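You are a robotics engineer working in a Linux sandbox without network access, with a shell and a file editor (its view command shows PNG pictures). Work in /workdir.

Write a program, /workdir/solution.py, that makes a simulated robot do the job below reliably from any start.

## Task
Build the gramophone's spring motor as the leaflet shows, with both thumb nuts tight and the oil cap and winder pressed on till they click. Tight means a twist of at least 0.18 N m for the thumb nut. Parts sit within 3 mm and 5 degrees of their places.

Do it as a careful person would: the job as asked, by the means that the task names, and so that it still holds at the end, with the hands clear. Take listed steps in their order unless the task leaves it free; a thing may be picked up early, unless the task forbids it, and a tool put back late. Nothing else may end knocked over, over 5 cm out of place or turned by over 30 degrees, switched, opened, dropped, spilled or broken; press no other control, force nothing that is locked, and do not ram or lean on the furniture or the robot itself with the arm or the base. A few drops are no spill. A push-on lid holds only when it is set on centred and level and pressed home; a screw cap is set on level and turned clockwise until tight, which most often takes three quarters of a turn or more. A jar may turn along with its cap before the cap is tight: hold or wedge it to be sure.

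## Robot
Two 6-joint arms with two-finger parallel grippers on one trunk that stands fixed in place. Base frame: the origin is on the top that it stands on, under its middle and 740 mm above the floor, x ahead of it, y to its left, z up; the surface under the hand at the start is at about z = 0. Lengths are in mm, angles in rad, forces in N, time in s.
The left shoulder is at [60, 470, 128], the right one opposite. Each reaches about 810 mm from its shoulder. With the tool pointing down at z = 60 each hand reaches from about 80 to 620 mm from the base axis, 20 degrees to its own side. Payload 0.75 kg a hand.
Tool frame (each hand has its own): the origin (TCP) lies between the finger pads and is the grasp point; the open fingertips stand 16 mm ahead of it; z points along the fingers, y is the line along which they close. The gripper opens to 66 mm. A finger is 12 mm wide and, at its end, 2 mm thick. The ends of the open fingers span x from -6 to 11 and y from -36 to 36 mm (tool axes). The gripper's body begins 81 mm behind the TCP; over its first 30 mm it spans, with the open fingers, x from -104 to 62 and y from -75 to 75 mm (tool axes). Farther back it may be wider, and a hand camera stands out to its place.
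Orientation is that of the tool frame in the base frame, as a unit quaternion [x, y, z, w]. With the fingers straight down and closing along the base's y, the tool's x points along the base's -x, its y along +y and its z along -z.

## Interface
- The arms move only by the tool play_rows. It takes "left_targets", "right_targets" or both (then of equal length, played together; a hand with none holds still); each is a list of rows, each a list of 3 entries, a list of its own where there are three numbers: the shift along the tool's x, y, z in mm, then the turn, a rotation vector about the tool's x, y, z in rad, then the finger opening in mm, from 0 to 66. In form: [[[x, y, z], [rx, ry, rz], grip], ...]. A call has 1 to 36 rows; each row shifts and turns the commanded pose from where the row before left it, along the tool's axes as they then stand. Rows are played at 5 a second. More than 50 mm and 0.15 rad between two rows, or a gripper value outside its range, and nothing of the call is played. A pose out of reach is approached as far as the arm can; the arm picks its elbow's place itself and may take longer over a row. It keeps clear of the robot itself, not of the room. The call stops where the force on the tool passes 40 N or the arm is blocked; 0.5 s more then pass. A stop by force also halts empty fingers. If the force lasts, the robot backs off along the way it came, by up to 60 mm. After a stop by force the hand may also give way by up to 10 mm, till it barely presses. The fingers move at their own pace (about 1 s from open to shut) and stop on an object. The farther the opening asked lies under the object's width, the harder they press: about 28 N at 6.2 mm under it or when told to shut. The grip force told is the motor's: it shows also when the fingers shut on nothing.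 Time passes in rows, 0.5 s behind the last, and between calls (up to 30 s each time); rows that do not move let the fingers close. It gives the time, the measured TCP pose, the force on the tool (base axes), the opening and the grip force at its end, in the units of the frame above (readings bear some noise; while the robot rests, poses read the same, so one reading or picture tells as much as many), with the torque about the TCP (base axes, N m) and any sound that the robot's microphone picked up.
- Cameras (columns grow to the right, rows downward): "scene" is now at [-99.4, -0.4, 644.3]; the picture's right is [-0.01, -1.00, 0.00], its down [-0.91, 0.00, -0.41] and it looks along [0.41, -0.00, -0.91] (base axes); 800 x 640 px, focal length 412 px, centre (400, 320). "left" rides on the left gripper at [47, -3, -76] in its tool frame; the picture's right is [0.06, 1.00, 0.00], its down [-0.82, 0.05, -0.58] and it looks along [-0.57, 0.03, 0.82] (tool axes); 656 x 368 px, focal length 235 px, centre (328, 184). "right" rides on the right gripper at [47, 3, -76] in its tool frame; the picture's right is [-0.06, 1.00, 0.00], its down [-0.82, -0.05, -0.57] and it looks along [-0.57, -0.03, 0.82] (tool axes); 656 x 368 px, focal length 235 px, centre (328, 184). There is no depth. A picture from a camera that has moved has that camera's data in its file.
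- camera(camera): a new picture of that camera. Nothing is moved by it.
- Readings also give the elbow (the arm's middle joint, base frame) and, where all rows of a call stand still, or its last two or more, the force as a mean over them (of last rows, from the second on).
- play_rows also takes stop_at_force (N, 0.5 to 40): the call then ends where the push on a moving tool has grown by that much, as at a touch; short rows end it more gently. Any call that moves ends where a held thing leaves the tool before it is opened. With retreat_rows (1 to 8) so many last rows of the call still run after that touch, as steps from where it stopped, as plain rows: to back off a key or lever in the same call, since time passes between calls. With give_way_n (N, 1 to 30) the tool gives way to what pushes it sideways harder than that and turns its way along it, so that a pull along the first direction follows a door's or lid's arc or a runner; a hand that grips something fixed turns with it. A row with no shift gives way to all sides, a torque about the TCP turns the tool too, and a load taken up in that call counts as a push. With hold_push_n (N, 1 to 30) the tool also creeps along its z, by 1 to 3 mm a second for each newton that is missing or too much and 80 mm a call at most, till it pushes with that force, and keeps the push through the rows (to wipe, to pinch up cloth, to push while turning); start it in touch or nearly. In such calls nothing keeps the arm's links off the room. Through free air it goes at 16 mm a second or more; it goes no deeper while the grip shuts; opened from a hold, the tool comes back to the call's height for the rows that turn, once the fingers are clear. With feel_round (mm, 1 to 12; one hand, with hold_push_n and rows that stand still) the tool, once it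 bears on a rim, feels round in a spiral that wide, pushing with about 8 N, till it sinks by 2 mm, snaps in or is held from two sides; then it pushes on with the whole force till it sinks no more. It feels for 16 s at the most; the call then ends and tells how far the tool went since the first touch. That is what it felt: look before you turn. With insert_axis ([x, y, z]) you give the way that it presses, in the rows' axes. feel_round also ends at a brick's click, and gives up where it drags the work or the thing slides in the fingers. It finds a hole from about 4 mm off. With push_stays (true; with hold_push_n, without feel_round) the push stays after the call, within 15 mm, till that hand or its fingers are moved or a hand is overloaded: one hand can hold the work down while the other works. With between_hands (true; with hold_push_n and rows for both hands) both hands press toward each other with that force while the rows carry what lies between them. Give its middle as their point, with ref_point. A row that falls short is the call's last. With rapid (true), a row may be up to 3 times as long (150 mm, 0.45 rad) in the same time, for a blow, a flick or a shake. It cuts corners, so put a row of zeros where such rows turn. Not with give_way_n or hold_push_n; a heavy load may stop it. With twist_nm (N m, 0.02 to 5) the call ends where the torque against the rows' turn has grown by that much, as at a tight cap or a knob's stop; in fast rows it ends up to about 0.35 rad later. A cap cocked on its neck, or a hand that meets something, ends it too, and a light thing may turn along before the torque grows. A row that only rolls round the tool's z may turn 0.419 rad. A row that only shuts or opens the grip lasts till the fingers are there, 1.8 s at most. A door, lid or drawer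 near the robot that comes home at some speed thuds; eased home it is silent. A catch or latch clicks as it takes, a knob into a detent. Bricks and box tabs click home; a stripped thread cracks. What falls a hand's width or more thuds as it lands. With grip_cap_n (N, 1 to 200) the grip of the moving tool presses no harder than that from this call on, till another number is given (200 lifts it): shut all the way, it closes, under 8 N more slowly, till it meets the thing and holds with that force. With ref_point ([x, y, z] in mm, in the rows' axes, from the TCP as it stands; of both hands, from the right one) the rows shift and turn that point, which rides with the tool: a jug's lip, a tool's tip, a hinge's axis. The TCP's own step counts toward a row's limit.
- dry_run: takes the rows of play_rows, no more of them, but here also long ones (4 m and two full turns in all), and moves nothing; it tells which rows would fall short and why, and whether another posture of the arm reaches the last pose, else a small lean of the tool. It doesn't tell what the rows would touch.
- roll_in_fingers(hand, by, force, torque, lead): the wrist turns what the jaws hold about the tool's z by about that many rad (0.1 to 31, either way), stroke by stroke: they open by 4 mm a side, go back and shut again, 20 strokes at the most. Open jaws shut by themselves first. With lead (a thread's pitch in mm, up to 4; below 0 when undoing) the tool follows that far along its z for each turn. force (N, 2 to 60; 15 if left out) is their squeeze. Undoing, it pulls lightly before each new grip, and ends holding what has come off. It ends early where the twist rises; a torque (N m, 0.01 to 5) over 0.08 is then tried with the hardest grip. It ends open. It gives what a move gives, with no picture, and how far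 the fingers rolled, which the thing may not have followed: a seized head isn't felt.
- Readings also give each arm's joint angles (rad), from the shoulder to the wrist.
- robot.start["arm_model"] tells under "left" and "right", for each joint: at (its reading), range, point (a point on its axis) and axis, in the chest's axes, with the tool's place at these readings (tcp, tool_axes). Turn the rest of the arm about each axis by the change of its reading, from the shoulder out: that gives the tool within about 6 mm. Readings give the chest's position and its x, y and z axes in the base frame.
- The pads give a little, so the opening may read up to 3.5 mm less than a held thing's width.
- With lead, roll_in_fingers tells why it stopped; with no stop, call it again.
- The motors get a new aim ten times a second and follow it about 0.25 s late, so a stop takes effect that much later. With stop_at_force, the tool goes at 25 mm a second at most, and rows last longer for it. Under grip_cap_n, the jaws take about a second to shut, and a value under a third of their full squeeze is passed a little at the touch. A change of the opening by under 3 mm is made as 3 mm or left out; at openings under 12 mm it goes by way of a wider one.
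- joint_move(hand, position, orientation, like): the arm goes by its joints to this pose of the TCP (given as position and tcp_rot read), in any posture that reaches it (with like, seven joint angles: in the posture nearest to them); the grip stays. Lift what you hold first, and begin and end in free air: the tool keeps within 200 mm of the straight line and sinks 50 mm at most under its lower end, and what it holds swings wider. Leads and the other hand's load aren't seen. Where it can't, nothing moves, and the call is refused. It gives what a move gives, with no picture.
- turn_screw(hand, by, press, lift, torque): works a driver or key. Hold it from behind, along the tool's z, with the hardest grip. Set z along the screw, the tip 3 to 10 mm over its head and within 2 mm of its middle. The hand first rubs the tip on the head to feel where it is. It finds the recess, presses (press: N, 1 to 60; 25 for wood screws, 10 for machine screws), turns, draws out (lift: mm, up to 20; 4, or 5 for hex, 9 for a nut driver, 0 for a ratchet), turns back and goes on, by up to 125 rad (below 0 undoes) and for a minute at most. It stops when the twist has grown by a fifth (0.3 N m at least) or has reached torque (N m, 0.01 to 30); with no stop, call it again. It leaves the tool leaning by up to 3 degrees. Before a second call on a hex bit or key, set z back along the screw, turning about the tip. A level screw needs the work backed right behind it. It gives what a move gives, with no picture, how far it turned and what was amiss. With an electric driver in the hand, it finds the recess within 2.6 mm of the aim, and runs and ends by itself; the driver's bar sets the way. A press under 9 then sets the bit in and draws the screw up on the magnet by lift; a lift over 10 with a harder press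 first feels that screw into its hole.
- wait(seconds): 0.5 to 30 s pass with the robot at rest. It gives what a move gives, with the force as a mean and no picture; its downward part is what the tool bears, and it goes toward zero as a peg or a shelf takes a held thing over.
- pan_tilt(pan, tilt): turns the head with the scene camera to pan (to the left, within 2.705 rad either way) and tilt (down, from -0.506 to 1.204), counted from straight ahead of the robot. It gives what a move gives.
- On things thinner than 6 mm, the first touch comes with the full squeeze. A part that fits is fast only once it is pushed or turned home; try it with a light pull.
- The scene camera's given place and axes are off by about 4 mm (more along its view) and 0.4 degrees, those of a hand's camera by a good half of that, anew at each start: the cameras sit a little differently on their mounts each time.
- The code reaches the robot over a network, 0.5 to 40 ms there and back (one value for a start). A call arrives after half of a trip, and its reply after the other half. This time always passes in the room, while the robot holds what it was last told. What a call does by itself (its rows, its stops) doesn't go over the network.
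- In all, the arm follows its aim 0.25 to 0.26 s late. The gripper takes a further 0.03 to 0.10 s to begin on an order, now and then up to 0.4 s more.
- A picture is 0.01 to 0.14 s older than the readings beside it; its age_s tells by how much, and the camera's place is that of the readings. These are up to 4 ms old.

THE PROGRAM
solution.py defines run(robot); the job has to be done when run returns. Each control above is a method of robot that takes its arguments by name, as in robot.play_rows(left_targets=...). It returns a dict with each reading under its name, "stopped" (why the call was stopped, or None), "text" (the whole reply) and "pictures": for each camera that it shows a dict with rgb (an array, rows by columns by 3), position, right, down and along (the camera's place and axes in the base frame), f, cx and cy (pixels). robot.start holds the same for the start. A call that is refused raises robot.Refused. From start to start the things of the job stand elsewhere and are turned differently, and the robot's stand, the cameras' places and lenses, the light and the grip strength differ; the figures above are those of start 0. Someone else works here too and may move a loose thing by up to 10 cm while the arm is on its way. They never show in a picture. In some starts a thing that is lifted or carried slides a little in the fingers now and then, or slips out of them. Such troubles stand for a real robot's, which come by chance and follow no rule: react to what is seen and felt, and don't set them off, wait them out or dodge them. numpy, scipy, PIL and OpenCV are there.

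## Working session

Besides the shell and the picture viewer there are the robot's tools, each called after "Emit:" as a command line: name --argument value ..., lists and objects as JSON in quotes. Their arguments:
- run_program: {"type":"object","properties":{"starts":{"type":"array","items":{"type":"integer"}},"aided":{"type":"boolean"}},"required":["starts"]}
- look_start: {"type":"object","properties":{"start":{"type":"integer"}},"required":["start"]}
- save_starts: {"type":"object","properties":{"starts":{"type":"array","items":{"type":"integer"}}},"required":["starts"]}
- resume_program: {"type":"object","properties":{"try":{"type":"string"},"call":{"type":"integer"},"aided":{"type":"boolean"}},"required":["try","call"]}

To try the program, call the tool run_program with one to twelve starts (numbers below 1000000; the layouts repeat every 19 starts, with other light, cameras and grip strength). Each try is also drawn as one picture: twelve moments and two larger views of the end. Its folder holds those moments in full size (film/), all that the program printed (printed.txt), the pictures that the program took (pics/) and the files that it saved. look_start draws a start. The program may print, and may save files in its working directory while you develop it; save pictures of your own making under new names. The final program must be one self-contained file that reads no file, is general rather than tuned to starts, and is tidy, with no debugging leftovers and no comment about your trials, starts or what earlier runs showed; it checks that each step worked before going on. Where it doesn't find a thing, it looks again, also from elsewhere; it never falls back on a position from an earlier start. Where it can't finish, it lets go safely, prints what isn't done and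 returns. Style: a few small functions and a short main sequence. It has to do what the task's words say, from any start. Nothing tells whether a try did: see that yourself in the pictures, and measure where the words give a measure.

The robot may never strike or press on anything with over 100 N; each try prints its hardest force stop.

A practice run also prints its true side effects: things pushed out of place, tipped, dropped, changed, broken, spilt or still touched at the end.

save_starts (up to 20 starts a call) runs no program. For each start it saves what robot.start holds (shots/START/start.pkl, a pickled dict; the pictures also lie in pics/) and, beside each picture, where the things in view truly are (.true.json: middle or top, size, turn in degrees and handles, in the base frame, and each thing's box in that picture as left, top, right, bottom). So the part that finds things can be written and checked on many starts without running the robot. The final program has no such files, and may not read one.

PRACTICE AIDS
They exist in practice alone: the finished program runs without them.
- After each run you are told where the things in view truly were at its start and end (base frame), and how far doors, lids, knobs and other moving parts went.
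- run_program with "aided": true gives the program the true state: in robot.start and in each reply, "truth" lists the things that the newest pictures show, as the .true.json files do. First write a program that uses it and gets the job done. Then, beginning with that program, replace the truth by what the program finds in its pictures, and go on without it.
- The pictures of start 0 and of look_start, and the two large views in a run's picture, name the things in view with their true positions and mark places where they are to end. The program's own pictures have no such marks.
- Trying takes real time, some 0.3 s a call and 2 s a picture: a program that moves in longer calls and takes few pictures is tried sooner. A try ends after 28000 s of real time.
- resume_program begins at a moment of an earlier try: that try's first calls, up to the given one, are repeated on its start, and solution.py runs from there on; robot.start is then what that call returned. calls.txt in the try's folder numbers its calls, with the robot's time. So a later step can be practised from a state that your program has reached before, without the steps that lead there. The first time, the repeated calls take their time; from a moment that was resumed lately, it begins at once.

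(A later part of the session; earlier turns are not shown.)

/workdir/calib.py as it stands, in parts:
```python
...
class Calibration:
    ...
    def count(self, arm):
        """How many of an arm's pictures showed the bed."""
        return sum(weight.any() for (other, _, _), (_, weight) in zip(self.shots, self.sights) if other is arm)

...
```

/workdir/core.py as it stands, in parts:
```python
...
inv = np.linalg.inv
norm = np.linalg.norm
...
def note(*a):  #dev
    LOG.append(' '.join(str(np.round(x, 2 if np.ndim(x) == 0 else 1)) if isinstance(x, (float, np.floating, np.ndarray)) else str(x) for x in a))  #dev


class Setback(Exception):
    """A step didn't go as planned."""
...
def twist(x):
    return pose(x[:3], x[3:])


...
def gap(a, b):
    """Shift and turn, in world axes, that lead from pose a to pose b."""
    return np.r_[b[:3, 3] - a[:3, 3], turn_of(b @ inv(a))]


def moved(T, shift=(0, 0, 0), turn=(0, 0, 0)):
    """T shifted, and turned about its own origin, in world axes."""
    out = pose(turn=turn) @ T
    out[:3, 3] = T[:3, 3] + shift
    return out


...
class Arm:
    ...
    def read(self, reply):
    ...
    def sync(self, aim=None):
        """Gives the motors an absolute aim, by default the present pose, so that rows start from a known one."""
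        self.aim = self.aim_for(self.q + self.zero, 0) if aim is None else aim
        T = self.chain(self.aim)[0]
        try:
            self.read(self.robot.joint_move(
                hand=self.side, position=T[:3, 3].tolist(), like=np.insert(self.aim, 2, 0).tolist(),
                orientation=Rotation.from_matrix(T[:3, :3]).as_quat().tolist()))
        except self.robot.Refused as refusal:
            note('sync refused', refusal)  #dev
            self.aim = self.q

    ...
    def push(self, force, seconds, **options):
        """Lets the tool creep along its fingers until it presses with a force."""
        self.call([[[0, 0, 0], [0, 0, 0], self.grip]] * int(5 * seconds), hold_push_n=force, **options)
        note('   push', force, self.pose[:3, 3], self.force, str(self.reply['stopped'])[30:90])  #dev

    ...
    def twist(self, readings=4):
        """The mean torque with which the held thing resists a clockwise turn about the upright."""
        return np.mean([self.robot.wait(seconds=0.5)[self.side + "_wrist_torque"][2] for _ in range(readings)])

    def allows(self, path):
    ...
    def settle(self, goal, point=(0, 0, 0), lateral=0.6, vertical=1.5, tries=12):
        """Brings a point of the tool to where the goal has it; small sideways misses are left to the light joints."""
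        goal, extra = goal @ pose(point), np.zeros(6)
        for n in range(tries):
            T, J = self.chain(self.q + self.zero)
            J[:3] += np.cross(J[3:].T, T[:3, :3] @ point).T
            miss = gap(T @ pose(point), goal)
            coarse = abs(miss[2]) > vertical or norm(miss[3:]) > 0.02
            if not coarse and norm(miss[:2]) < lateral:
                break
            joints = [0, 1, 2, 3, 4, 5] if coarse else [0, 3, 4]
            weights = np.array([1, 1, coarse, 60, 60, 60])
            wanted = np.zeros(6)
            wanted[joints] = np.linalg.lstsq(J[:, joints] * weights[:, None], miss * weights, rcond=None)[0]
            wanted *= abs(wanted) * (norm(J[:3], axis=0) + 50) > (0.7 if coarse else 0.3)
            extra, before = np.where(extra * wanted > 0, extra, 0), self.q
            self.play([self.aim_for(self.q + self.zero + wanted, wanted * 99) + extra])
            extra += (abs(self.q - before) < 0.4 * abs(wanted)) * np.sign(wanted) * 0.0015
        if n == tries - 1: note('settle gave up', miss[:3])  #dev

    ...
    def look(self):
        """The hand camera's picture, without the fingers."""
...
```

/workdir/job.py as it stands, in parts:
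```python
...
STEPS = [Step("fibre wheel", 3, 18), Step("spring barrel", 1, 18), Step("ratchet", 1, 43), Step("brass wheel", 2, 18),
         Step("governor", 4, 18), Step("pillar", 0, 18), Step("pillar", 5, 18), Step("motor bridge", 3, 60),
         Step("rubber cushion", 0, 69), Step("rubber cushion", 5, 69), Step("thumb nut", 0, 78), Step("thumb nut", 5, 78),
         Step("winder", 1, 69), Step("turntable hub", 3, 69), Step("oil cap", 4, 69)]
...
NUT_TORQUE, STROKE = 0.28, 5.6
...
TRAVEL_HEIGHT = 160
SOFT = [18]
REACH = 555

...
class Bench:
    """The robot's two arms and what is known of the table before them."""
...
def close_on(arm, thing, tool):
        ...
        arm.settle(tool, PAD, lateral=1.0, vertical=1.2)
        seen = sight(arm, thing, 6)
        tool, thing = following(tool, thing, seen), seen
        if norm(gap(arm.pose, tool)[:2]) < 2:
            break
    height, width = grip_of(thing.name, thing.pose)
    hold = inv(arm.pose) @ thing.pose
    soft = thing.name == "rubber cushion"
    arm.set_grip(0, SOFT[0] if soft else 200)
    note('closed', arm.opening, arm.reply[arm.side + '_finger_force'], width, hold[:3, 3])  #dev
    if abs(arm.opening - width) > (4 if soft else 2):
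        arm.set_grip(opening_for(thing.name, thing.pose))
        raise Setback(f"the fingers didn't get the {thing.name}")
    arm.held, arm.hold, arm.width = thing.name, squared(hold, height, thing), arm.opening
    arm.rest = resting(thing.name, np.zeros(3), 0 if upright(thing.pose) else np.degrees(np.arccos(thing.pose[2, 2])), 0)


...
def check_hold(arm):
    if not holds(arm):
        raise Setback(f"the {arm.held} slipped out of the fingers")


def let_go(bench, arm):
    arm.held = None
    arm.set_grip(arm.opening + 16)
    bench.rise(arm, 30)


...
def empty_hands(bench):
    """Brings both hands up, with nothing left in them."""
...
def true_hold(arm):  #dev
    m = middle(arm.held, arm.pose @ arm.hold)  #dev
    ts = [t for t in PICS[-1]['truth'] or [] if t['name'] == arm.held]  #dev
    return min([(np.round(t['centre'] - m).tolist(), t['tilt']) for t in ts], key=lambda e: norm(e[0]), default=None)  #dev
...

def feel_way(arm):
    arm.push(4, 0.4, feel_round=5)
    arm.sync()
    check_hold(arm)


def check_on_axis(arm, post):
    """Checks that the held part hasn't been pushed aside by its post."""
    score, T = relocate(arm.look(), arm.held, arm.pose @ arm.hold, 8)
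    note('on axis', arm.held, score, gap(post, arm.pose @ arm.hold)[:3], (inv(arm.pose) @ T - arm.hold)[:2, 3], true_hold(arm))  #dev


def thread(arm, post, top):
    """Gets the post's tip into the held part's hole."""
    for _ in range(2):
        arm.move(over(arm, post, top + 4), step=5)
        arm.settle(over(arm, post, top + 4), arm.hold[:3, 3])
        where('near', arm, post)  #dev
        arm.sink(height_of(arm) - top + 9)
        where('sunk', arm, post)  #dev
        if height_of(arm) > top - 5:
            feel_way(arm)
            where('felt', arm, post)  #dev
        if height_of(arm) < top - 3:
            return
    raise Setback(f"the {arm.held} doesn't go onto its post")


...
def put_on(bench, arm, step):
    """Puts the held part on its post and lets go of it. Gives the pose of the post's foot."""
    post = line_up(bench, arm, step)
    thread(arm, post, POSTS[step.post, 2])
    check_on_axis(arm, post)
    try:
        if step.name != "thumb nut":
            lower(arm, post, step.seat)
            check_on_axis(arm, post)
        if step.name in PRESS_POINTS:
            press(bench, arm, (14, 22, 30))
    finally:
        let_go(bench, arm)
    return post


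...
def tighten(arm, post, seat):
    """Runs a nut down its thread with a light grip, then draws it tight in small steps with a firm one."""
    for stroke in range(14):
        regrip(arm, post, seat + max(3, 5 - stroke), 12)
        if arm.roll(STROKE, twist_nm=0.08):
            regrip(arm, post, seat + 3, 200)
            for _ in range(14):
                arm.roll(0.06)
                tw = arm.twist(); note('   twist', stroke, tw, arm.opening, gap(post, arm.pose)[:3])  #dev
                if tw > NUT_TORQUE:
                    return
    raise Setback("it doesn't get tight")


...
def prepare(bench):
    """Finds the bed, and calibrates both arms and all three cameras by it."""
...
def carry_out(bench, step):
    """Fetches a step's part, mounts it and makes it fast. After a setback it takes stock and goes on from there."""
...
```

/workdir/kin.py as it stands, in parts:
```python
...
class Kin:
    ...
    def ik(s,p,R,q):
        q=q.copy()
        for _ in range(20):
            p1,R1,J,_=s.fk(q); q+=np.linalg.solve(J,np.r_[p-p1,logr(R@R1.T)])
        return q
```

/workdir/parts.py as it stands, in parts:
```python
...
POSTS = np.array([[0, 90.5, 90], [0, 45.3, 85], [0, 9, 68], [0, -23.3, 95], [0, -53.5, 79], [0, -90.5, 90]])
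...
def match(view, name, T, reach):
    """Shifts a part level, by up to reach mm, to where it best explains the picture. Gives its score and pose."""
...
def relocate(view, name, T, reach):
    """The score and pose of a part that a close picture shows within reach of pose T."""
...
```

```bash
cd /workdir; cat calib.py room.py; cat solution.py; cat rep.py
```

```text
from core import *

# ---------------------------------------------------------------- calibration

def sight_bed(view, bed, reach):
    """The bed as one picture shows it: its pose before the camera, and how well that is known."""
    spread = np.array([30, 30, 15, 0.08, 0.08, 0.1]) * max(reach, 6) / 40
    yaws = (0, -0.06, 0.06) if reach > 20 else (0,)
    starts = [slide(view, moved(bed, turn=Z * yaw), bed_outline, reach) for yaw in yaws] if reach else [bed]
    reaches = (12, 8, 6, 4, 3, 2, 2) if reach else (4, 3, 2, 2)
    T, information, found = max((fit(view, bed, bed_outline, spread, reaches, s) for s in starts), key=lambda f: f[2])
    noise = np.diag([0.3, 0.3, 0.3, 0.002, 0.002, 0.002]) ** 2
    weight = np.linalg.cholesky(inv(inv(information + 1e-6 * np.eye(6)) + noise)).T
    return inv(view.camera) @ T, weight * (found > 0.55)


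class Calibration:
    """Solves for the bed's place, the joints' zero errors and the hand cameras' mounts from pictures of the bed."""

    SPREAD = np.r_[4, 4, 0.01, np.tile([0.015, 0.015, 0.015, 0.04, 0.04, 0.05, 0.6, 0.6, 0.8, 0.004, 0.004, 0.004], 2)]

    def __init__(self, arms, bed):
        self.arms, self.guess, self.bed = arms, bed, bed
        self.mounts = [arm.mount for arm in arms]
        self.shots, self.sights, self.x = [], [], np.zeros(len(self.SPREAD))

    def unpack(self, x):
        x = x * self.SPREAD
        errors = zip(self.arms, self.mounts, x[3:].reshape(2, -1))
        return moved(self.guess, [x[0], x[1], 0], Z * x[2]), {arm: (e[:6], mount @ twist(e[6:])) for arm, mount, e in errors}

    def misses(self, x):
        bed, errors = self.unpack(x)
        return np.concatenate([x] + [weight @ twist_of(inv(arm.chain(q + errors[arm][0])[0] @ errors[arm][1] @ seen) @ bed)
                                     for (arm, q, _), (seen, weight) in zip(self.shots, self.sights)])

    def solve(self, rounds):
        self.x = minimise(self.misses, self.x, rounds)
        self.bed, errors = self.unpack(self.x)
        for arm in self.arms:
            arm.zero, arm.mount = errors[arm]

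    def count(self, arm):
        """How many of an arm's pictures showed the bed."""
        return sum(weight.any() for (other, _, _), (_, weight) in zip(self.shots, self.sights) if other is arm)

    def add(self, arm):
        view = arm.look()
        self.sights.append(sight_bed(view, self.bed, 40 if self.count(arm) < 2 else 15))
        self.shots.append((arm, arm.q, view))
        self.solve(2)

    def polish(self):
        for arm, q, view in self.shots:
            view.camera = arm.chain(q + arm.zero)[0] @ arm.mount
        self.sights = [sight_bed(view, self.bed, 0) for _, _, view in self.shots]
        self.solve(3)
from parts import *

# ---------------------------------------------------------------- the table top

CELL = 3.0
GRID = np.stack(np.meshgrid(np.arange(-150, 760, CELL), np.arange(-660, 660, CELL), [0], indexing="ij"), -1)[:, :, 0]
TABLE = (abs(GRID[..., 0] - 250) < 300) & (abs(GRID[..., 1]) < 520)
BOARD_TOP, REST_TOP = 12, 22


def cells(points):
    """The indices of the points' cells in a map of the table."""
    at = np.clip(np.int32((points[..., :2] - GRID[0, 0, :2]) / CELL + 0.5), 0, np.array(GRID.shape[:2]) - 1)
    return at[..., 0], at[..., 1]


def disc(radius):
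    return cv2.getStructuringElement(cv2.MORPH_ELLIPSE, (2 * int(radius) + 1,) * 2)


def outline_on_grid(points):
    return cv2.convexHull(np.stack(cells(points)[::-1], -1))


def footprint(points):
    return cv2.fillConvexPoly(np.zeros(GRID.shape[:2], np.uint8), outline_on_grid(points), 1) > 0


def from_above(view, image, z=0):
    return view.sample(np.float32(image), view.pixels(GRID + Z * z))


def patches(mask, least_area):
    """The patches of a map once its gaps are closed and its thin streaks gone, the largest first."""
    mask = cv2.morphologyEx(cv2.morphologyEx(np.uint8(mask), cv2.MORPH_CLOSE, disc(2)), cv2.MORPH_OPEN, disc(2))
    _, labels, stats, _ = cv2.connectedComponentsWithStats(mask)
    areas = stats[1:, cv2.CC_STAT_AREA] * CELL ** 2
    return [labels == i + 1 for i in np.argsort(-areas) if areas[i] > least_area]


def robot_feet(arms):
    pole = np.vstack([ring(33, 0), ring(33, 120), ring(30, 300) - 90 * X])
    return [drum("dark", 48, 0, 50)[1], pole] + [
        drum("dark", radius, 0, top)[1] + arm.shoulder * [1, 1, 0] for arm in arms for radius, top in ((106, 22), (70, 120))]


def height_map(solids):
    heights = np.zeros(GRID.shape[:2], np.float32)
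    for solid in sorted(solids, key=lambda points: points[:, 2].max()):
        cv2.fillConvexPoly(heights, outline_on_grid(solid), float(solid[:, 2].max()))
    return heights


def find_leaflet(view):
    """The score and pose of the leaflet's bottom edge: a long straight line with paper behind it and none before."""
    paper = view.maps["paper"] + view.maps["steel"] - view.maps["dark"]
    found = []
    for yaw in np.arange(-0.35, 0.36, 0.015):
        points = apply(pose(turn=Z * yaw), GRID[GRID[:, 0, 0] > 280])
        strips = cv2.blur(view.sample(np.clip(paper, 0, 2), view.pixels(points)), (int(420 / CELL), 1))
        rise = cv2.filter2D(strips, -1, np.r_[[-1 / 14] * 7, [1 / 14] * 7], borderType=cv2.BORDER_REPLICATE)
        _, score, _, (column, row) = cv2.minMaxLoc(rise[:90])
        found.append((score, pose(points[row, column], Z * yaw)))
    return best(found)


def fixtures(feet, leaflet):
    """Heights of the robot's own feet and of the leaflet, which leans back."""
    behind, aside, _ = np.moveaxis(apply(inv(leaflet), GRID) + 6 * X, -1, 0)
    return np.maximum(np.minimum(height_map(feet), 120), np.float32(np.clip(2.1 * behind, 0, 270) * (abs(aside) < 220)))


def table_edge(view, side):
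    """How far out the table top reaches on one side; a wall may stand there."""
    ys = np.arange(500, 800, CELL)
    points = np.stack(np.meshgrid(np.arange(120, 560, 10), side * ys, [0]), -1)[:, :, 0]
    is_table = np.percentile(view.sample(view.maps["table"], view.pixels(points)), 85, axis=1) > 0.4
    return max(550, ys[np.cumsum(is_table - 0.5).argmax()])


def ledges(view, fixed, bed):
    """The level at which a part would stand on each cell: on the table, on wood or on the bed."""
    wood, green = (from_above(view, view.maps[material], BOARD_TOP) > 0.4 for material in ("wood", "green"))
    levels = np.zeros(GRID.shape[:2], np.float32)
    plate = footprint(apply(bed, CLOUDS["motor bed"]))
    for patch in patches((wood | green) & TABLE & (fixed == 0) & ~plate, 3000):
        if (patch & wood).sum() * CELL ** 2 > 1200:
            levels[footprint(cv2.boxPoints(cv2.minAreaRect(np.float32(GRID[patch][:, :2]))))] = BOARD_TOP
    levels[plate] = PLATE_TOP
    return levels


def bed_solids(bed):
    return [apply(bed, LABEL)] + [apply(bed, drum("mirror", 3, PLATE_TOP - top, 0)[1] + [x, y, top]) for x, y, top in POSTS]


def find_bridge(view, fixed, levels):
    """The bridge, from the long green patch that it makes."""
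    found = []
    for patch in patches((from_above(view, view.maps["green"], 27) > 0.4) & TABLE & (fixed == 0), 2500)[:2]:
        centre = GRID[patch].mean(0) + 27 * Z
        yaw = heading(np.linalg.svd(GRID[patch] - centre + 27 * Z, full_matrices=False)[2][0])
        level = {0: 0, BOARD_TOP: REST_TOP}.get(np.median(levels[patch]), PLATE_TOP)
        for turn in (yaw, yaw + np.pi):
            T = locate(view, "motor bridge", view.pixels(centre), 25, level, yaws=[turn])[1]
            found.append(refine(view, "motor bridge", T))
    return [Thing("motor bridge", T, score) for score, T in sorted(found, key=lambda f: -f[0])[:1]]


def level_at(view, levels, spot):
    """The level on which a part at a spot stands; that is the board's only if wood shows around it."""
    around = view.pixels(ring(28, BOARD_TOP) + spot * [1, 1, 0])[None]
    wood, table = (view.sample(np.float32(view.maps[material]), around).sum() for material in ("wood", "table"))
    level = levels[cells(spot)]
    return 0 if level == BOARD_TOP and wood < 0.8 * table else level


def identify(view, pixel, reach, levels, names, doubt=0.1):
    """Each of the named parts as it would best explain the picture near a pixel, the best first."""
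    def rated(name, score, T):
        level = apply(T, CLOUDS[name])[:, 2].min()
        afloat = abs(level_at(view, levels, middle(name, T)) - level) > 2
        return Thing(name, T, score - doubt * sum([afloat, level > BOARD_TOP + 2, upright(T) == (name == "winder")]))

    things = []
    for level in {0, *levels[cells(ground(view, pixel, 15) + ring(25, 0))]}:
        for name in names:
            for tilt in [0] + TILTS.get(name, []):
                things.append(rated(name, *locate(view, name, pixel, reach, level, tilt)))
    things.sort(key=lambda thing: -thing.score)
    things[:4] = [rated(thing.name, *refine_widely(view, thing.name, thing.pose)) for thing in things[:4]]
    return sorted(things, key=lambda thing: -thing.score)


def sightings(view, fixed, levels, solids, names):
    """Every spot that stands out from the table, and isn't one of the known solids, with what it could be."""
    spots, scale = ground(view, pixel_grid(view)), view.f / view.camera[2, 3]
    open_table = (TABLE & (cv2.dilate(fixed, disc(1)) == 0))[cells(spots)]
    open_table &= norm(spots - view.camera[:3, 3], axis=-1) < 2.2 * view.camera[2, 3]
    level = cv2.dilate(levels, disc(4))[cells(ground(view, pixel_grid(view), 10))]
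    plain = (level == BOARD_TOP) * view.maps["wood"] + (level == PLATE_TOP) * view.maps["plate"]
    odd = np.float32(view.maps["odd"] * (1 - plain) * open_table)

    def rule_out(image, points):
        hull = silhouette(view, points)
        cv2.polylines(cv2.fillConvexPoly(image, hull, 0), [hull], True, 0, int(12 * scale) + 1)

    for solid in solids:
        rule_out(odd, solid)
    odd = cv2.morphologyEx(odd, cv2.MORPH_OPEN, disc(0.5 + 3.5 * scale))
    odd = (cv2.GaussianBlur(odd, (0, 0), 3 * scale) + 0.2 * cv2.GaussianBlur(odd, (0, 0), 12 * scale)) * (odd > 0.15)
    found = []
    for _ in range(80):
        _, peak, _, pixel = cv2.minMaxLoc(odd)
        if peak < 0.24:
            break
        cv2.circle(odd, pixel, int(15 * scale), 0, -1)
        found.append(identify(view, np.array(pixel, float), 18, levels, names))
        if found[-1][0].score > 0.45:
            rule_out(odd, apply(found[-1][0].pose, CLOUDS[found[-1][0].name]))
    return sorted(found, key=lambda ranked: -ranked[0].score)


def distance(a, b):
    return norm((middle(a.name, a.pose) - middle(b.name, b.pose))[:2])


def share_out(found, names):
    """Gives each named part the spot that suits it best. Of two sightings of one spot, the earlier counts."""
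    spots = []
    for ranked in found:
        if all(distance(ranked[0], kept[0]) > 6 + min(abs(CLOUDS[kept[0].name][:, 0]).max(), 16) for kept in spots):
            spots.append(ranked)
    choices = [[next(thing for thing in ranked if thing.name == name) for name in names] for ranked in spots]
    gains = [[thing.score - 0.5 * (ranked[0].score - thing.score) for thing in row] for ranked, row in zip(spots, choices)]
    gains = np.maximum(np.reshape(gains, (len(spots), len(names))) - 0.12, 0)
    given = {i: choices[i][j] for i, j in zip(*linear_sum_assignment(-gains)) if gains[i, j] > 0}
    return list(given.values()), [ranked[0] for i, ranked in enumerate(spots) if i not in given and ranked[0].score > 0.35]
import sys,os,pickle,time,traceback; sys.path.insert(0,'/workdir')
from job import *
np.set_printoptions(precision=1, suppress=True, linewidth=200)
class Proxy:
    def __init__(s,r,n=0): s.r,s.n,s.start,s.Refused=r,n,r.start,r.Refused
    def __getattr__(s,k):
        def f(**a):
            s.n+=1;return getattr(s.r,k)(**a)
        return f
def attach(b,r):
    b.robot=r
    for a in b.arms: a.robot=r
def run(robot):
    r=Proxy(robot)
    if robot.start['t']>1:
        path=open('/workdir/resume.txt').read().strip();b=pickle.load(open('/workdir/'+path,'rb'));r.n=int(path.split('_')[-1][:-4]);attach(b,r)
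    else: b=Bench(r)
    try:
        if b.bed is None: prepare(b)
        for step in STEPS[len(b.mounted):int(open("/workdir/upto.txt").read())]:
            attach(b,None)
            for a in b.arms: a.reply=None
            pickle.dump(b,open(f'state{len(b.mounted)}_{r.n}.pkl','wb'));attach(b,r)
            note('=====',step.name,step.post,r.n);carry_out(b,step)
        for a in b.arms: b.park(a)
    except Exception: print(traceback.format_exc()[-250:]);note(traceback.format_exc())
    finally:
        pickle.dump(dict(pics=PICS),open('log.pkl','wb'));open('log.txt','w').write('\n'.join(LOG))
import sys,re,glob
for run in sorted(glob.glob(f'runs/{sys.argv[1]}_*')):
    L=[re.sub(' +',' ',l) for l in open(run+'/log.txt').read().split('\n')]
    out=[];step=''
    tw=[];odd=[];off=[0,0,0]
    for i,l in enumerate(L):
        if l.startswith('====='): step=l[6:].rsplit(' ',1)[0]
        if l.startswith(' twist') and not L[i+1].startswith(' twist'): tw.append('/'.join(l.split()[1:3]))
        if l.startswith('calib'): out.append('calib '+l.split('] ')[1].split()[0]); bx,by=map(float,l.split('[')[2].split()[:2]); off=[bx-200,by-round(by/50)*50,0]
        if l.startswith('HEARD'): out.append(l[6:]+':'+step[:6])
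        if l.startswith('in hand'):
            m=re.search(r'\(\[(.*)\], (\d+)\)',l)
            if m:
                v=[float(x)+o for x,o in zip(m[1].split(','),off)]
                if max(map(abs,v[:2]))>3.5 or abs(v[2])>3.5 or int(m[2])>3: odd.append(f'{step}: {l}')
        if l.startswith(('SETBACK','NO ROOM','BED MOVED','sync refused','Traceback')): odd.append(f'{step} L{i}: {l[:90]}')
    print(run,'twist',tw,out,'relays',sum(l.startswith('set aside') for l in L),'peers',sum(l.startswith('peer') for l in L),'felt',sum(l.startswith('felt') for l in L),'gaveup',sum(l.startswith('settle gave') for l in L))
    for o in odd: print('    ',o)
```

```bash
cd /workdir; ls runs | tail -20; grep -h "on axis" runs/02[56]_*/log.txt | sed 's/  */ /g' | head -50; grep -c "on axis" runs/02[456]_*/log.txt
```

```text
023_start50
023_start52
023_start53
023_start54
023_start55
023_start56
024_start52
025_start43
025_start46
025_start47
025_start51
025_start55
025_start56
025_start57
025_start58
025_start59
025_start60
025_start61
025_start72
026_start61
on axis fibre wheel 0.36 [-0.2 2.2 84.3] [-1.4 -0.5] ([-0.0, -2.0, -0.0], 2)
on axis fibre wheel 0.27 [ 0.5 1.5 17.8] [-0.8 -0.5] ([-1.0, -2.0, 0.0], 0)
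on axis spring barrel 0.62 [ 0.4 -0.5 77. ] [ 0.6 -0.2] ([-0.0, -0.0, -0.0], 2)
on axis spring barrel 0.38 [ 0.8 -0.4 18.1] [-2.6 0.6] ([-1.0, -1.0, 0.0], 0)
on axis ratchet 0.33 [ 0.8 -1.2 41.4] [1.1 0.1] ([-1.0, 1.0, 2.0], 0)
on axis ratchet 0.34 [ 0.9 -1.7 41.7] [ 0.8 -0.5] ([-1.0, 1.0, 2.0], 2)
on axis brass wheel 0.5 [-0.2 0.4 58.6] [-0.5 -0.5] ([-0.0, -1.0, 1.0], 1)
on axis brass wheel 0.42 [ 0.2 -0.3 17.1] [-1.6 -0.5] ([-0.0, -0.0, 1.0], 1)
on axis governor 0.41 [ 0.2 -0.4 69.4] [0.2 0. ] ([-4.0, -1.0, 0.0], 1)
on axis governor 0.31 [ 0.7 0.6 17.1] [0.1 0.3] ([-4.0, -1.0, 1.0], 0)
on axis pillar 0.54 [-0.8 -0.2 77.1] [-0.5 0. ] ([0.0, 0.0, -0.0], 7)
on axis pillar 0.35 [ 0.1 -2.2 15.3] [-2.8 0.7] ([-0.0, 4.0, 12.0], 1)
on axis pillar 0.41 [-0.4 -0.6 79.8] [-0.7 -0.2] ([0.0, 0.0, 1.0], 1)
on axis pillar 0.26 [ 0.2 -1. 16.5] [-0.8 -0.4] ([-0.0, -0.0, 1.0], 0)
on axis motor bridge 0.41 [-0.3 -0.9 83.1] [ 0.1 -0. ] ([-1.0, -1.0, -1.0], 1)
on axis motor bridge 0.2 [ 0.9 -0.2 60.4] [0.2 0. ] ([-1.0, -1.0, 0.0], 0)
on axis rubber cushion 0.6 [ 0.3 -0.1 82.3] [ 0.9 -0.1] ([-0.0, -1.0, -1.0], 5)
on axis rubber cushion 0.5 [ 0.1 -0.6 67.4] [-0.5 0. ] ([-0.0, -0.0, 2.0], 0)
on axis rubber cushion 0.63 [-0.6 0. 80.5] [ 0.2 -0.4] ([0.0, -1.0, 1.0], 1)
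on axis rubber cushion 0.51 [-0.2 0.4 69.3] [-0. 0.] ([-0.0, -1.0, 1.0], 1)
on axis thumb nut 0.73 [ 0.1 -0.4 83.3] [-0.9 0.1] ([-0.0, -1.0, 0.0], 0)
on axis thumb nut 0.63 [-0.2 -1.1 85.1] [-0.5 -0. ] ([-0.0, 0.0, -2.0], 0)
on axis winder 0.42 [-0. -0.6 67. ] [-0.4 0.4] ([-0.0, -0.0, 5.0], 0)
on axis winder 0.43 [ 0. -1.1 67.3] [-0.2 0.6] ([-0.0, -0.0, 4.0], 1)
on axis turntable hub 0.41 [-0.1 0.2 87.8] [-0.1 -0.2] ([-0.0, -1.0, -0.0], 1)
on axis turntable hub 0.38 [ 0.1 -0.1 69.4] [-0.2 -0.2] ([-0.0, -1.0, -1.0], 0)
on axis oil cap 0.2 [ 0.5 -0.2 73.2] [ 0.3 -0.3] ([-0.0, 1.0, 1.0], 1)
on axis oil cap 0.2 [ 0.6 -1.1 68.9] [ 0.4 -0.2] ([-0.0, 1.0, 1.0], 0)
on axis fibre wheel 0.35 [-0.3 0.5 84. ] [-1. 0.4] ([-13.0, -0.0, 3.0], 1)
on axis fibre wheel 0.26 [ 0.1 -0.1 15.2] [1.8 1.3] ([-13.0, -0.0, 3.0], 0)
on axis spring barrel 0.49 [-0.2 0.8 74.5] [-0.1 0.7] ([-12.0, -1.0, 1.0], 1)
on axis spring barrel 0.37 [-0. 0.1 17. ] [0.4 0.3] ([-12.0, -1.0, 1.0], 0)
on axis ratchet 0.3 [-0.2 -0.6 74.6] [0.5 0. ] ([-12.0, -1.0, -2.0], 1)
on axis ratchet 0.32 [ 0. 0.2 45.3] [0.9 0.1] ([-12.0, -1.0, -2.0], 0)
on axis brass wheel 0.58 [ 1.2 0.7 59.1] [-1.2 -0.1] ([-12.0, 0.0, -2.0], 8)
on axis brass wheel 0.32 [ 0.2 -0.8 17.8] [-1.2 0.9] ([-12.0, -0.0, -0.0], 1)
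on axis governor 0.4 [-0.6 1.8 66. ] [-0.5 0.3] ([-12.0, -3.0, 3.0], 3)
on axis governor 0.29 [-0.4 -0.5 17.3] [-0.4 0.2] ([-12.0, -3.0, 2.0], 1)
on axis pillar 0.66 [-0.2 0.2 81.2] [0.1 0.3] ([-11.0, -1.0, 1.0], 1)
on axis pillar 0.45 [ 0.1 -0.6 17. ] [0. 0.3] ([-11.0, -0.0, 1.0], 0)
on axis pillar 0.39 [-0.7 0.3 74.6] [-0.6 -0. ] ([-12.0, -0.0, 1.0], 1)
on axis pillar 0.24 [ 0.1 0.3 16.1] [-0.7 -0. ] ([-13.0, -1.0, 2.0], 1)
on axis motor bridge 0.52 [-0.3 -0.9 84.7] [-0. -0.] ([-12.0, -1.0, -1.0], 1)
on axis motor bridge 0.35 [-0.9 -0.6 60.9] [ 0. -0.] ([-11.0, -1.0, -0.0], 0)
on axis rubber cushion 0.6 [-0.6 0.6 79.9] [-0.6 0.5] ([-11.0, 0.0, 3.0], 1)
on axis rubber cushion 0.5 [ 0. -0.5 67.1] [-0.8 0.4] ([-11.0, 0.0, 2.0], 1)
on axis rubber cushion 0.65 [-0.6 -0. 81. ] [0.2 0.3] ([-13.0, -1.0, -1.0], 2)
on axis rubber cushion 0.47 [ 0.1 0. 68.1] [-0.9 -0.1] ([-13.0, -1.0, 2.0], 2)
on axis thumb nut 0.71 [-0.7 -0.1 81.9] [-0.6 0.2] ([-11.0, -0.0, 2.0], 0)
on axis thumb nut 0.61 [-0.4 -0.1 83.7] [-0. 0.2] ([-12.0, -2.0, -0.0], 0)
runs/024_start52/log.txt:2
runs/025_start43/log.txt:28
runs/025_start46/log.txt:28
runs/025_start47/log.txt:28
runs/025_start51/log.txt:28
runs/025_start55/log.txt:28
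runs/025_start56/log.txt:28
runs/025_start57/log.txt:28
runs/025_start58/log.txt:28
runs/025_start59/log.txt:28
runs/025_start60/log.txt:20
runs/025_start61/log.txt:28
runs/025_start72/log.txt:28
runs/026_start61/log.txt:23
```

```bash
cd /workdir; cat > /tmp/oa.py <<'E'
import re,glob,numpy as np
for f in sorted(glob.glob('runs/02[456]_*/log.txt')):
    L=[re.sub(' +',' ',l) for l in open(f).read().split('\n')]
    prev=None
    for i,l in enumerate(L):
        if l.startswith('in hand'): k=0
        if l.startswith('on axis'):
            k+=1
            m=re.match(r'on axis (.*?) (-?[\d.]+) \[(.*?)\] \[(.*?)\]',l)
            g=np.array(m[3].split(),float);s=np.array(m[4].split(),float)
            if (k==1 and np.hypot(*s)>2) or np.hypot(*g[:2])>3: print(f[5:16],k,l)
E
python3 /tmp/oa.py; grep -h -A1 "^felt" runs/02[2356]_*/log.txt | grep felt | sed 's/  */ /g'
```

```text
025_start56 1 on axis spring barrel 0.46 [ 0.3 2.1 74.9] [-2.4 0.1] ([-3.0, -2.0, 1.0], 4)
025_start56 1 on axis brass wheel 0.49 [ 0.3 -3.7 55.9] [-0.5 -0.1] ([-3.0, 1.0, 1.0], 7)
025_start57 1 on axis fibre wheel 0.33 [ 0.9 1.9 80.6] [-2.1 1. ] ([-2.0, 1.0, 0.0], 2)
025_start57 1 on axis governor 0.25 [-1.2 3.4 17.7] [-0.1 -0.2] ([-5.0, 4.0, 0.0], 1)
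025_start60 1 on axis rubber cushion 0.54 [15.2 10.2 77.6] [ 0.4 -0.1] ([1.0, 2.0, -0.0], 2)
025_start60 2 on axis rubber cushion 0.58 [10.8 12.7 71.8] [0.2 0.2] ([0.0, 3.0, -0.0], 2)
025_start72 1 on axis brass wheel 0.39 [-0. 1.1 16.3] [-2.1 -0.4] ([6.0, -2.0, 1.0], 1)
025_start72 1 on axis oil cap 0.2 [ 0.8 -1.1 68.6] [-2.9 -0.1] ([7.0, -0.0, 2.0], 5)
026_start61 1 on axis rubber cushion 0.51 [ 0.7 -2. 84.6] [-3.2 0.2] ([2.0, -4.0, 3.0], 22)
026_start61 1 on axis rubber cushion 0.59 [-3. 0.3 82.2] [-7.7 -0.1] ([1.0, -6.0, 7.0], 4)
026_start61 1 on axis rubber cushion 0.61 [-0.6 4.1 81.8] [-3.8 -0.1] ([2.0, -2.0, 8.0], 1)
026_start61 1 on axis rubber cushion 0.58 [ 1.5 4.4 81.4] [-0.9 -0. ] ([2.0, 2.0, 8.0], 3)
026_start61 1 on axis rubber cushion 0.58 [ 1.7 -2.7 81.7] [-0.5 0. ] ([2.0, 2.0, 8.0], 3)
026_start61 1 on axis rubber cushion 0.41 [ 2.1 -3.5 88.8] [-1. -0.] ([1.0, -2.0, -0.0], 23)
026_start61 1 on axis rubber cushion 0.64 [-3.1 1.4 87.2] [-0.9 0. ] ([1.0, -2.0, 2.0], 1)
026_start61 2 on axis rubber cushion 0.53 [11.6 17.7 82.9] [-1.4 0.1] ([2.0, -2.0, 3.0], 3)
026_start61 1 on axis rubber cushion 0.63 [-0.2 3.5 86.4] [-0.9 0. ] ([2.0, -1.0, 3.0], 4)
026_start61 2 on axis rubber cushion 0.57 [-4.9 11.6 72.6] [-0.6 0. ] ([1.0, -1.0, 3.0], 5)
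026_start61 1 on axis rubber cushion 0.63 [ 1.1 3.9 85.4] [-0.8 0. ] ([1.0, -0.0, 4.0], 5)
026_start61 2 on axis rubber cushion 0.49 [ 8.2 14.4 79.7] [-1. 0.] ([1.0, -1.0, 6.0], 20)
026_start61 1 on axis rubber cushion 0.51 [ 1.7 -4.3 88.1] [-0.7 0.1] ([2.0, -2.0, 0.0], 11)
felt [ 0.2 0.5 70.1 -0.9 0.2 -0.2] F [-0.3 -0.6 -0.8] 17.1
felt [-0.6 -0.6 86.8 -1.1 1. 1.6] F [-0.6 0.4 -1.2] 25.2
felt [-0.5 -0.8 86.4 -0.7 0.8 0.2] F [ 0.5 2.6 -3.4] 25.2
felt [-0.7 -1.1 68.8 1.3 0. 0.5] F [ 0.1 -4.9 -0.1] 20.0
felt [ 0.3 2.2 61.3 -1.9 0.7 -0.2] F [ 0.9 1.3 -1.6] 15.8
felt [-0.1 0.4 45.4 3.2 1.5 -0.1] F [ 1. -2.1 -0.3] 43.1
felt [ 0.3 0.7 85.2 3. 1.3 0.3] F [ 0.4 -2. 2.4] 24.8
felt [-0.2 -1.8 85.9 -1.2 0.3 2.1] F [ 0.8 1.8 -1.5] 25.2
felt [-0.1 -1.2 70.6 2.2 0.9 -0.4] F [-0.2 2.5 1.1] 3.9
felt [ 0.1 -0.5 85.8 1.7 0.1 0.5] F [ 0.6 -0.5 -1.9] 24.8
felt [-0. 0.5 84.7 -0.3 0.4 0.3] F [ 1. 1.8 -1.3] 24.8
felt [ 0.2 1.7 16.9 1.1 0.4 -0.3] F [-0.4 2. -2.3] 44.0
felt [-0.4 -0.3 15.3 1.7 1.2 -0.4] F [ 0.7 -3.7 1.4] 54.0
felt [-0.6 1. 72.8 1. 0.4 0.5] F [-0.7 1. 1.3] 4.1
felt [-0.3 -1.4 42.2 0.8 0.1 0.5] F [ 1.1 -2. 0.5] 20.2
felt [-0.7 4.5 54.3 0.2 0.4 0.1] F [-0.9 0.7 -2.2] 43.7
felt [-1.4 -1. 77.1 1. 0.5 0. ] F [ 0.2 -1.6 -0.5] 16.0
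felt [-0.6 -1.5 85.2 1.4 0.4 -0.1] F [ 0.2 0. -2. ] 24.9
felt [-0.2 1.1 83.3 -1.8 0.7 -0.2] F [ 0.1 0.6 -2.1] 25.2
felt [-0.3 1.4 17.1 3.6 0.6 0.1] F [-0.1 0.4 -2.7] 54.2
felt [-0. -2.8 19.9 -0.5 -0.4 -0.2] F [ 1.6 2.5 -0.3] 43.8
felt [ 0.3 1. 43.1 -1.3 0.4 -0. ] F [ 0.1 1.9 -1.3] 20.0
felt [ 0. 3.5 69.8 -1.2 0.2 0.1] F [-0.1 -0.3 0.1] 16.9
felt [-0.3 -1. 83.6 1.7 0.1 -0. ] F [ 0.4 -0.3 -2. ] 24.8
felt [-0.8 0.8 82.6 -2.8 0.7 -0. ] F [1.5 3.7 1.1] 24.8
felt [-0. -1.4 18.4 -1.5 0.2 -1. ] F [-1.1 -0.6 -2.2] 16.0
felt [-0.1 1.5 34.4 1.8 0. 0. ] F [ 0. 0.4 -2.4] 52.9
felt [ 0.9 0.3 39. 1.3 0.1 -0.1] F [ 2.1 -6.5 -0.1] 15.5
felt [-0. 1.1 54. 2.8 1.3 -0.1] F [-0.4 -1.4 -1. ] 16.9
felt [ 0.3 1.8 16.9 3.4 0.7 0.3] F [ 2.4 -4.7 0.5] 15.8
felt [-0.7 -0.9 33.8 -2.1 0.7 -0. ] F [ 0.6 2.4 -1.8] 16.9
felt [-0.1 -0. 84.5 1. 0.8 1.1] F [ 0.3 -0.8 -1.6] 24.7
felt [-0.1 5.1 85.1 0.2 0.1 0.6] F [0.2 1.1 2.9] 24.4
felt [ 0.8 -1.2 41.4 1.1 0.4 -0.1] F [-0.5 0.8 -0.1] 20.4
felt [-0.8 -0.2 77.1 1.1 0.6 0.3] F [ 0.9 -4.4 0.9] 16.1
felt [-0.2 -1.1 85.1 -1. 0.3 -0.7] F [-0.6 0.7 -3.2] 24.7
felt [-0. -0.6 67. 1.1 -0. 0.4] F [-0.3 0.9 -1.2] 4.1
felt [ 1.2 0.7 59.1 -0.8 0.4 -0. ] F [1.3 5. 3.1] 43.0
felt [-0.7 0.3 74.6 -0.7 0.7 -0.1] F [ 0.4 0.6 -1. ] 16.1
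felt [-0.4 -0.1 83.7 -1.6 0.6 -0.2] F [ 1.4 1.1 -1.4] 25.1
felt [-0.5 2.2 16.5 3.7 0.6 0.2] F [-0.5 1.8 -0.8] 43.9
felt [-0.4 0.8 84.4 -1. 0.1 0.2] F [1.4 4.4 0.2] 24.7
felt [-0.5 1.4 83.3 -2.9 0.9 -0.3] F [-1.1 2.1 -0.4] 24.7
felt [-0.5 1.9 44.8 0.2 0.2 0.1] F [ 2.6 -6. 1. ] 15.6
felt [-1. -0.5 49.2 2.1 0.8 -0.4] F [-1.3 5.1 -2.7] 16.9
felt [-0.7 -1.3 83.3 2.3 1.2 0. ] F [ 1.4 -2.6 -2.1] 25.0
felt [ 0.3 -3.7 55.9 1.6 0.9 -0.6] F [ 2.6 -6.3 3.2] 43.9
felt [-0.4 1. 85. -0.6 1.7 1.5] F [ 0.1 -0.1 -1.2] 24.8
felt [ 0. 1. 16.5 1.6 0.6 0.1] F [-0.2 2.8 -1.1] 43.5
felt [-1.2 3.4 17.7 1.5 0.9 0.9] F [-0.3 -1.8 -1.2] 16.8
felt [ 0.4 0.6 74.3 0.7 0.8 -0.5] F [-0.1 1.1 -0.4] 4.1
felt [ 0.5 -0.7 68.3 0.7 -0.1 0.6] F [ 1.7 -5.7 0.7] 28.8
felt [-0.8 1.9 33.7 0. -0. 0.2] F [ 1.7 -3.1 0.2] 15.9
felt [ 0.6 -1.1 42.4 2.5 1. -0.6] F [0.3 0.3 0.2] 20.0
felt [15.2 10.2 77.6 1.5 0.3 -0.3] F [ 0.5 -1.6 -1.9] 16.3
felt [ 0. 0.7 77.4 1.3 0.4 -0.1] F [-0.3 -1.1 1.8] 17.7
felt [-0.3 0.7 84.6 1.9 1. -2. ] F [ 0.5 -1.7 -1.4] 24.8
felt [-0.3 -1.4 84.4 -0.7 0.2 0.7] F [ 0.4 1.5 -1.9] 24.5
felt [ 0.7 2. 17.7 0.4 -0. 0.6] F [-0.7 2. -2.1] 15.9
felt [-0. 1.1 16.3 2.2 0.7 -0. ] F [-0.7 1.8 -1.9] 43.9
felt [-0.3 -0.5 65.5 2.7 1.8 0.1] F [ 0. 0.3 -1.3] 17.2
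felt [ 0.4 0.1 75.1 1.5 0.5 -0. ] F [ 0. -0.7 -0.6] 17.7
felt [-0. 0.7 82.4 1. 0. -0.1] F [ 0.8 -1.7 -1.1] 24.7
felt [ 0.8 -1.1 68.6 -0.5 1. 0.5] F [-0.3 -0.4 0.8] 14.8
felt [ 0. -0.6 84.1 1.5 0.6 -0.9] F [-0.8 -0.6 2. ] 17.8
felt [-0.3 0.3 81.2 1.5 0.9 -0.4] F [ 0.9 -0.8 -0.6] 17.8
felt [11.6 17.7 82.9 1.8 1. 0.4] F [ 0.9 -1.9 0.1] 17.8
felt [-4.9 11.6 72.6 1.2 0.3 -0.9] F [ 0. -2.4 0.7] 17.8
felt [-0.1 -0.7 68. 0.9 0.2 -0.3] F [ 1.2 -1.6 0.3] 17.8
felt [ 8.2 14.4 79.7 1.6 0.5 -0.9] F [ 1. -1. 0.9] 17.8
felt [ 0.1 0. 82.2 1.6 0.5 -0.5] F [ 1.2 -0.8 -1.7] 17.8
```

```bash
cd /workdir; mkdir -p bak/c7; cp core.py parts.py calib.py room.py job.py bak/c7/
python3 - <<'E'
s=open('job.py').read()
def rep(a,b,n=1):
    global s
    assert s.count(a)==n,(a,s.count(a))
    s=s.replace(a,b)
rep('SOFT = [18]\n','')
rep('SOFT[0] if soft','18 if soft')
a=s.index('def feel_way(arm):');b=s.index('def thread(')
s=s[:a]+'''def on_axis(arm, post):
    return norm(gap(post, arm.pose @ arm.hold)[:2]) < 7


def feel_way(arm, post):
    """Has a part that is held up on its post feel round for the way down."""
    arm.push(4, 0.4, feel_round=5)
    arm.sync()
    check_hold(arm)
    if not on_axis(arm, post):
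        raise Setback(f"the {arm.held} slid off its post")


def check_in_hand(arm):
    """Checks that the held part hasn't been pushed aside in the fingers."""
    score, T = relocate(arm.look(), arm.held, arm.pose @ arm.hold, 8)
    note('on axis', arm.held, score, (inv(arm.pose) @ T - arm.hold)[:2, 3], true_hold(arm))  #dev
    if score > 0.45 and norm(gap(arm.hold, inv(arm.pose) @ T)[:2]) > 4.5:
        arm.hold = moved(arm.hold, X * gap(arm.hold, inv(arm.pose) @ T)[0])
        raise Setback(f"the {arm.held} was pushed aside by its post")


'''+s[b:]
rep('feel_way(arm)\n','feel_way(arm, post)\n',2)
rep('''    thread(arm, post, POSTS[step.post, 2])
    check_on_axis(arm, post)
''','''    thread(arm, post, POSTS[step.post, 2])
    check_in_hand(arm)
''')
rep('''            check_on_axis(arm, post)
''','')
rep('''    finally:
        let_go(bench, arm)
''','''    finally:
        if on_axis(arm, post):
            let_go(bench, arm)
''')
rep('''    finally:
        if on_axis(arm, post):
            let_go(bench, arm)
    return post
''','''    except Setback:
        if on_axis(arm, post):
            let_go(bench, arm)
        raise
    let_go(bench, arm)
    return post
''')
rep('''                tw = arm.twist(); note('   twist', stroke, tw, arm.opening, gap(post, arm.pose)[:3])  #dev
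                if tw > NUT_TORQUE:
''','''                if arm.twist() > NUT_TORQUE:
                    note('   twist', stroke, arm.last_twist, arm.opening, gap(post, arm.pose)[:3])  #dev
''')
rep('for _ in range(14):\n        try:','for _ in range(20):\n        try:')
s+='''

def withdraw(bench):
    """Sets down whatever is still held and takes both hands clear."""
    try:
        empty_hands(bench)
    except (Setback, bench.robot.Refused) as trouble:
        print("The hands aren't at rest:", trouble)


def run(robot):
    bench = Bench(robot)
    try:
        prepare(bench)
        for step in STEPS:
            carry_out(bench, step)
        print("The spring motor is built.")
    except (Setback, robot.Refused) as trouble:
        print("Stopped:", trouble)
        print("Not done:", ", ".join(f"{step.name} on post {step.post + 1}" for step in STEPS[len(bench.mounted):]))
    withdraw(bench)
'''
open('job.py','w').write(s)
s=open('core.py').read()
rep('''        return np.mean([self.robot.wait(seconds=0.5)[self.side + "_wrist_torque"][2] for _ in range(readings)])
''','''        torques = [self.robot.wait(seconds=0.5)[self.side + "_wrist_torque"][2] for _ in range(readings)]
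        self.last_twist = np.mean(torques)  #dev
        return np.mean(torques)
''')
open('core.py','w').write(s)
E
grep -n "#dev" *.py | grep -v "^[abcd][0-9]" | grep -v "note(" | cut -c1-200
```

```text
core.py:11:LOG, PICS = [], []  #dev
core.py:13:    LOG.append(' '.join(str(np.round(x, 2 if np.ndim(x) == 0 else 1)) if isinstance(x, (float, np.floating, np.ndarray)) else str(x) for x in a))  #dev
core.py:326:        self.force = np.array(reply[self.side + "_contact_force"])  #dev
core.py:327:        self.reply = reply  #dev
core.py:394:        self.last_twist = np.mean(torques)  #dev
core.py:466:        PICS.append(dict(tag=str(LOG[-1:])[:60], side=self.side, rgb=view.rgb, camera=view.camera, tool=self.pose, q=self.q, opening=self.opening, truth=reply.get('truth'), free=view.free.
core.py:467:        LOG.append(f'   #{len(PICS) - 1}')  #dev
job.py:171:        self.truth = reply.get("truth")  #dev
job.py:221:        if self.truth:  #dev
job.py:222:            off = self.feet[0].mean(0) * [1, 1, 0]  #dev
job.py:223:            err = lambda t: min([norm((middle(i.name, i.pose) - t['centre'] - off)[:2]) for i in self.loose + self.mounted if i.name == t['name']] + [999])  #dev
job.py:498:def true_hold(arm):  #dev
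job.py:499:    m = middle(arm.held, arm.pose @ arm.hold)  #dev
job.py:500:    ts = [t for t in PICS[-1]['truth'] or [] if t['name'] == arm.held]  #dev
job.py:501:    return min([(np.round(t['centre'] - m).tolist(), t['tilt']) for t in ts], key=lambda e: norm(e[0]), default=None)  #dev
job.py:502:def where(tag, arm, post):  #dev
job.py:582:        where('near', arm, post)  #dev
job.py:584:        where('sunk', arm, post)  #dev
job.py:587:            where('felt', arm, post)  #dev
job.py:598:        where('lowered', arm, post)  #dev
```

```bash
cd /workdir; python3 - <<'E'
s=open('core.py').read()
def rep(a,b,n=1):
    global s
    assert s.count(a)==n,(a,s.count(a))
    s=s.replace(a,b)
rep('''        except self.robot.Refused as refusal:
            note('sync refused', refusal)  #dev
''','''        except self.robot.Refused:
            note('sync refused')  #dev
''')
rep('for n in range(tries):','for _ in range(tries):')
rep("        if n == tries - 1: note(","        if _ == tries - 1: note(")
open('core.py','w').write(s)
E
cat > build.py <<'E'
import re,sys
HEAD='''"""Builds the gramophone's spring motor.

Both arms and all three cameras are first calibrated on the motor bed. Then each part is found by matching its shape
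to the pictures, taken (a lying one is stood up by passing it from hand to hand), threaded onto its post, checked there
by the hand's camera and, where the leaflet asks for it, screwed tight or pressed home.
"""
'''
out=[]
for m in ('core','parts','calib','room','job'):
    L=[l for l in open(m+'.py').read().split('\n') if not l.rstrip().endswith('#dev') and not re.match(r'from (core|parts|calib|room) import',l)]
    out.append('\n'.join(L).strip('\n'))
s=HEAD+'\n\n\n'.join(out)+'\n'
s=re.sub(r'\n{4,}','\n\n\n',s)
assert 'note(' not in s and '#dev' not in s and 'PICS' not in s and 'truth' not in s
compile(s,'solution.py','exec')
open(sys.argv[1] if len(sys.argv)>1 else 'solution.py','w').write(s)
print(len(s.split('\n')),'lines; longest',max(map(len,s.split('\n'))))
E
python3 build.py; python3 -m pyflakes solution.py 2>&1 | head; python3 -c "import solution"; sed -n 1,30p solution.py; grep -n "^# ---" -B3 solution.py | head -60
```

```text
1774 lines; longest 132
python3.13: No module named pyflakes
"""Builds the gramophone's spring motor.

Both arms and all three cameras are first calibrated on the motor bed. Then each part is found by matching its shape
to the pictures, taken (a lying one is stood up by passing it from hand to hand), threaded onto its post, checked there
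by the hand's camera and, where the leaflet asks for it, screwed tight or pressed home.
"""
from collections import namedtuple

import cv2
import numpy as np
from scipy.optimize import linear_sum_assignment
from scipy.spatial.transform import Rotation

inv = np.linalg.inv
norm = np.linalg.norm
X, Y, Z = np.eye(3)


class Setback(Exception):
    """A step didn't go as planned."""


# ---------------------------------------------------------------- geometry

def pose(position=(0, 0, 0), turn=(0, 0, 0)):
    """A 4x4 pose from a position and a rotation vector."""
    T = np.eye(4)
    T[:3, :3] = cv2.Rodrigues(np.array(turn, float))[0]
    T[:3, 3] = position
    return T
20-    """A step didn't go as planned."""
21-
22-
23:# ---------------------------------------------------------------- geometry
--
101-    return pose(position, Z * yaw) @ pose(turn=Y * np.pi)
102-
103-
104:# ---------------------------------------------------------------- outlines
--
153-                      for side, f in zip((1, -1), finger_points(opening)) for i in range(3)])
154-
155-
156:# ---------------------------------------------------------------- pictures
--
245-    return T, information, found
246-
247-
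248:# ---------------------------------------------------------------- the arms
--
470-            self.mount = inv(T) @ self.mount
471-
472-
473:# ---------------------------------------------------------------- the parts
--
554-    return T
555-
556-
557:# ---------------------------------------------------------------- finding parts
--
729-    return refine(view, "motor bed", match(view, "motor bed", T, 15)[1])
730-
731-
732:# ---------------------------------------------------------------- calibration
--
786-        self.solve(3)
787-
788-
789:# ---------------------------------------------------------------- the table top
--
964-    return list(given.values()), [ranked[0] for i, ranked in enumerate(spots) if i not in given and ranked[0].score > 0.35]
965-
966-
967:# ---------------------------------------------------------------- planning moves
--
1205-        return [arm for arm in self.arms if within_reach(arm, hand_down(self.seat(step, 0, 0)[:3, 3], 0))]
1206-
1207-
1208:# ---------------------------------------------------------------- taking and setting down
--
1441-        bench.park(arm)
1442-
1443-
1444:# ---------------------------------------------------------------- mounting
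--
1623-        bench.rise(arm, 30)
1624-
1625-
1626:# ---------------------------------------------------------------- the job
```

```bash
cd /workdir; cat > lint.py <<'E'
import ast,sys,builtins,symtable,re
src=open('solution.py').read()
import importlib.util
spec=importlib.util.spec_from_file_location('s','solution.py');m=importlib.util.module_from_spec(spec);spec.loader.exec_module(m)
def walk(t):
    for s in t.get_symbols():
        if s.is_global() and s.is_referenced() and not hasattr(m,s.get_name()) and not hasattr(builtins,s.get_name()): print('undefined',s.get_name(),t.get_name())
        if t.get_type()=='function' and s.is_local() and not s.is_referenced() and not s.get_name().startswith(('_','.')) and not any(s.get_name() in [x.get_name() for x in c.get_symbols()] for c in t.get_children()): print('unused local',s.get_name(),t.get_name())
    for c in t.get_children(): walk(c)
walk(symtable.symtable(src,'s','exec'))
tree=ast.parse(src)
names=[n.name for n in ast.walk(tree) if isinstance(n,(ast.FunctionDef,ast.ClassDef))]+[t.id for n in tree.body if isinstance(n,ast.Assign) for x in n.targets for t in ast.walk(x) if isinstance(t,ast.Name)]
for n in set(names):
    if len(re.findall(r'\b'+n+r'\b',src))<2: print('unused',n)
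top=[n.name for n in tree.body if isinstance(n,(ast.FunctionDef,ast.ClassDef))]
print('dups',[n for n in set(top) if top.count(n)>1])
attrs={n.attr for n in ast.walk(tree) if isinstance(n,ast.Attribute)}
print([a for a in ('force','reply','truth','last_twist') if a in attrs])
E
python3 lint.py
```

```text
undefined a top
undefined x top
undefined y top
undefined name top
undefined shape top
undefined points top
undefined side top
unused local opening finger_points
unused local spans finger_outline
unused local self sample
unused local self twist
unused local self sweep
unused local lever sink
unused local eye lambda
unused local half_x block
unused local half_y block
unused local d genexpr
unused local tones likeness
unused local level draw
unused local total templates
unused local eye bridge_outline
unused local bed misses
unused local errors misses
unused local least_area patches
unused local labels patches
unused local half_y panel
unused local opening hand_points
unused local points skin
unused local without obstacles
unused local self route
unused local halfway route
unused local self approach
unused local thing forget
unused local step arms_for
unused local tool room_for
unused local points room_for
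unused local avoid resting_places
unused local T on_post
unused run
dups []
[]
```

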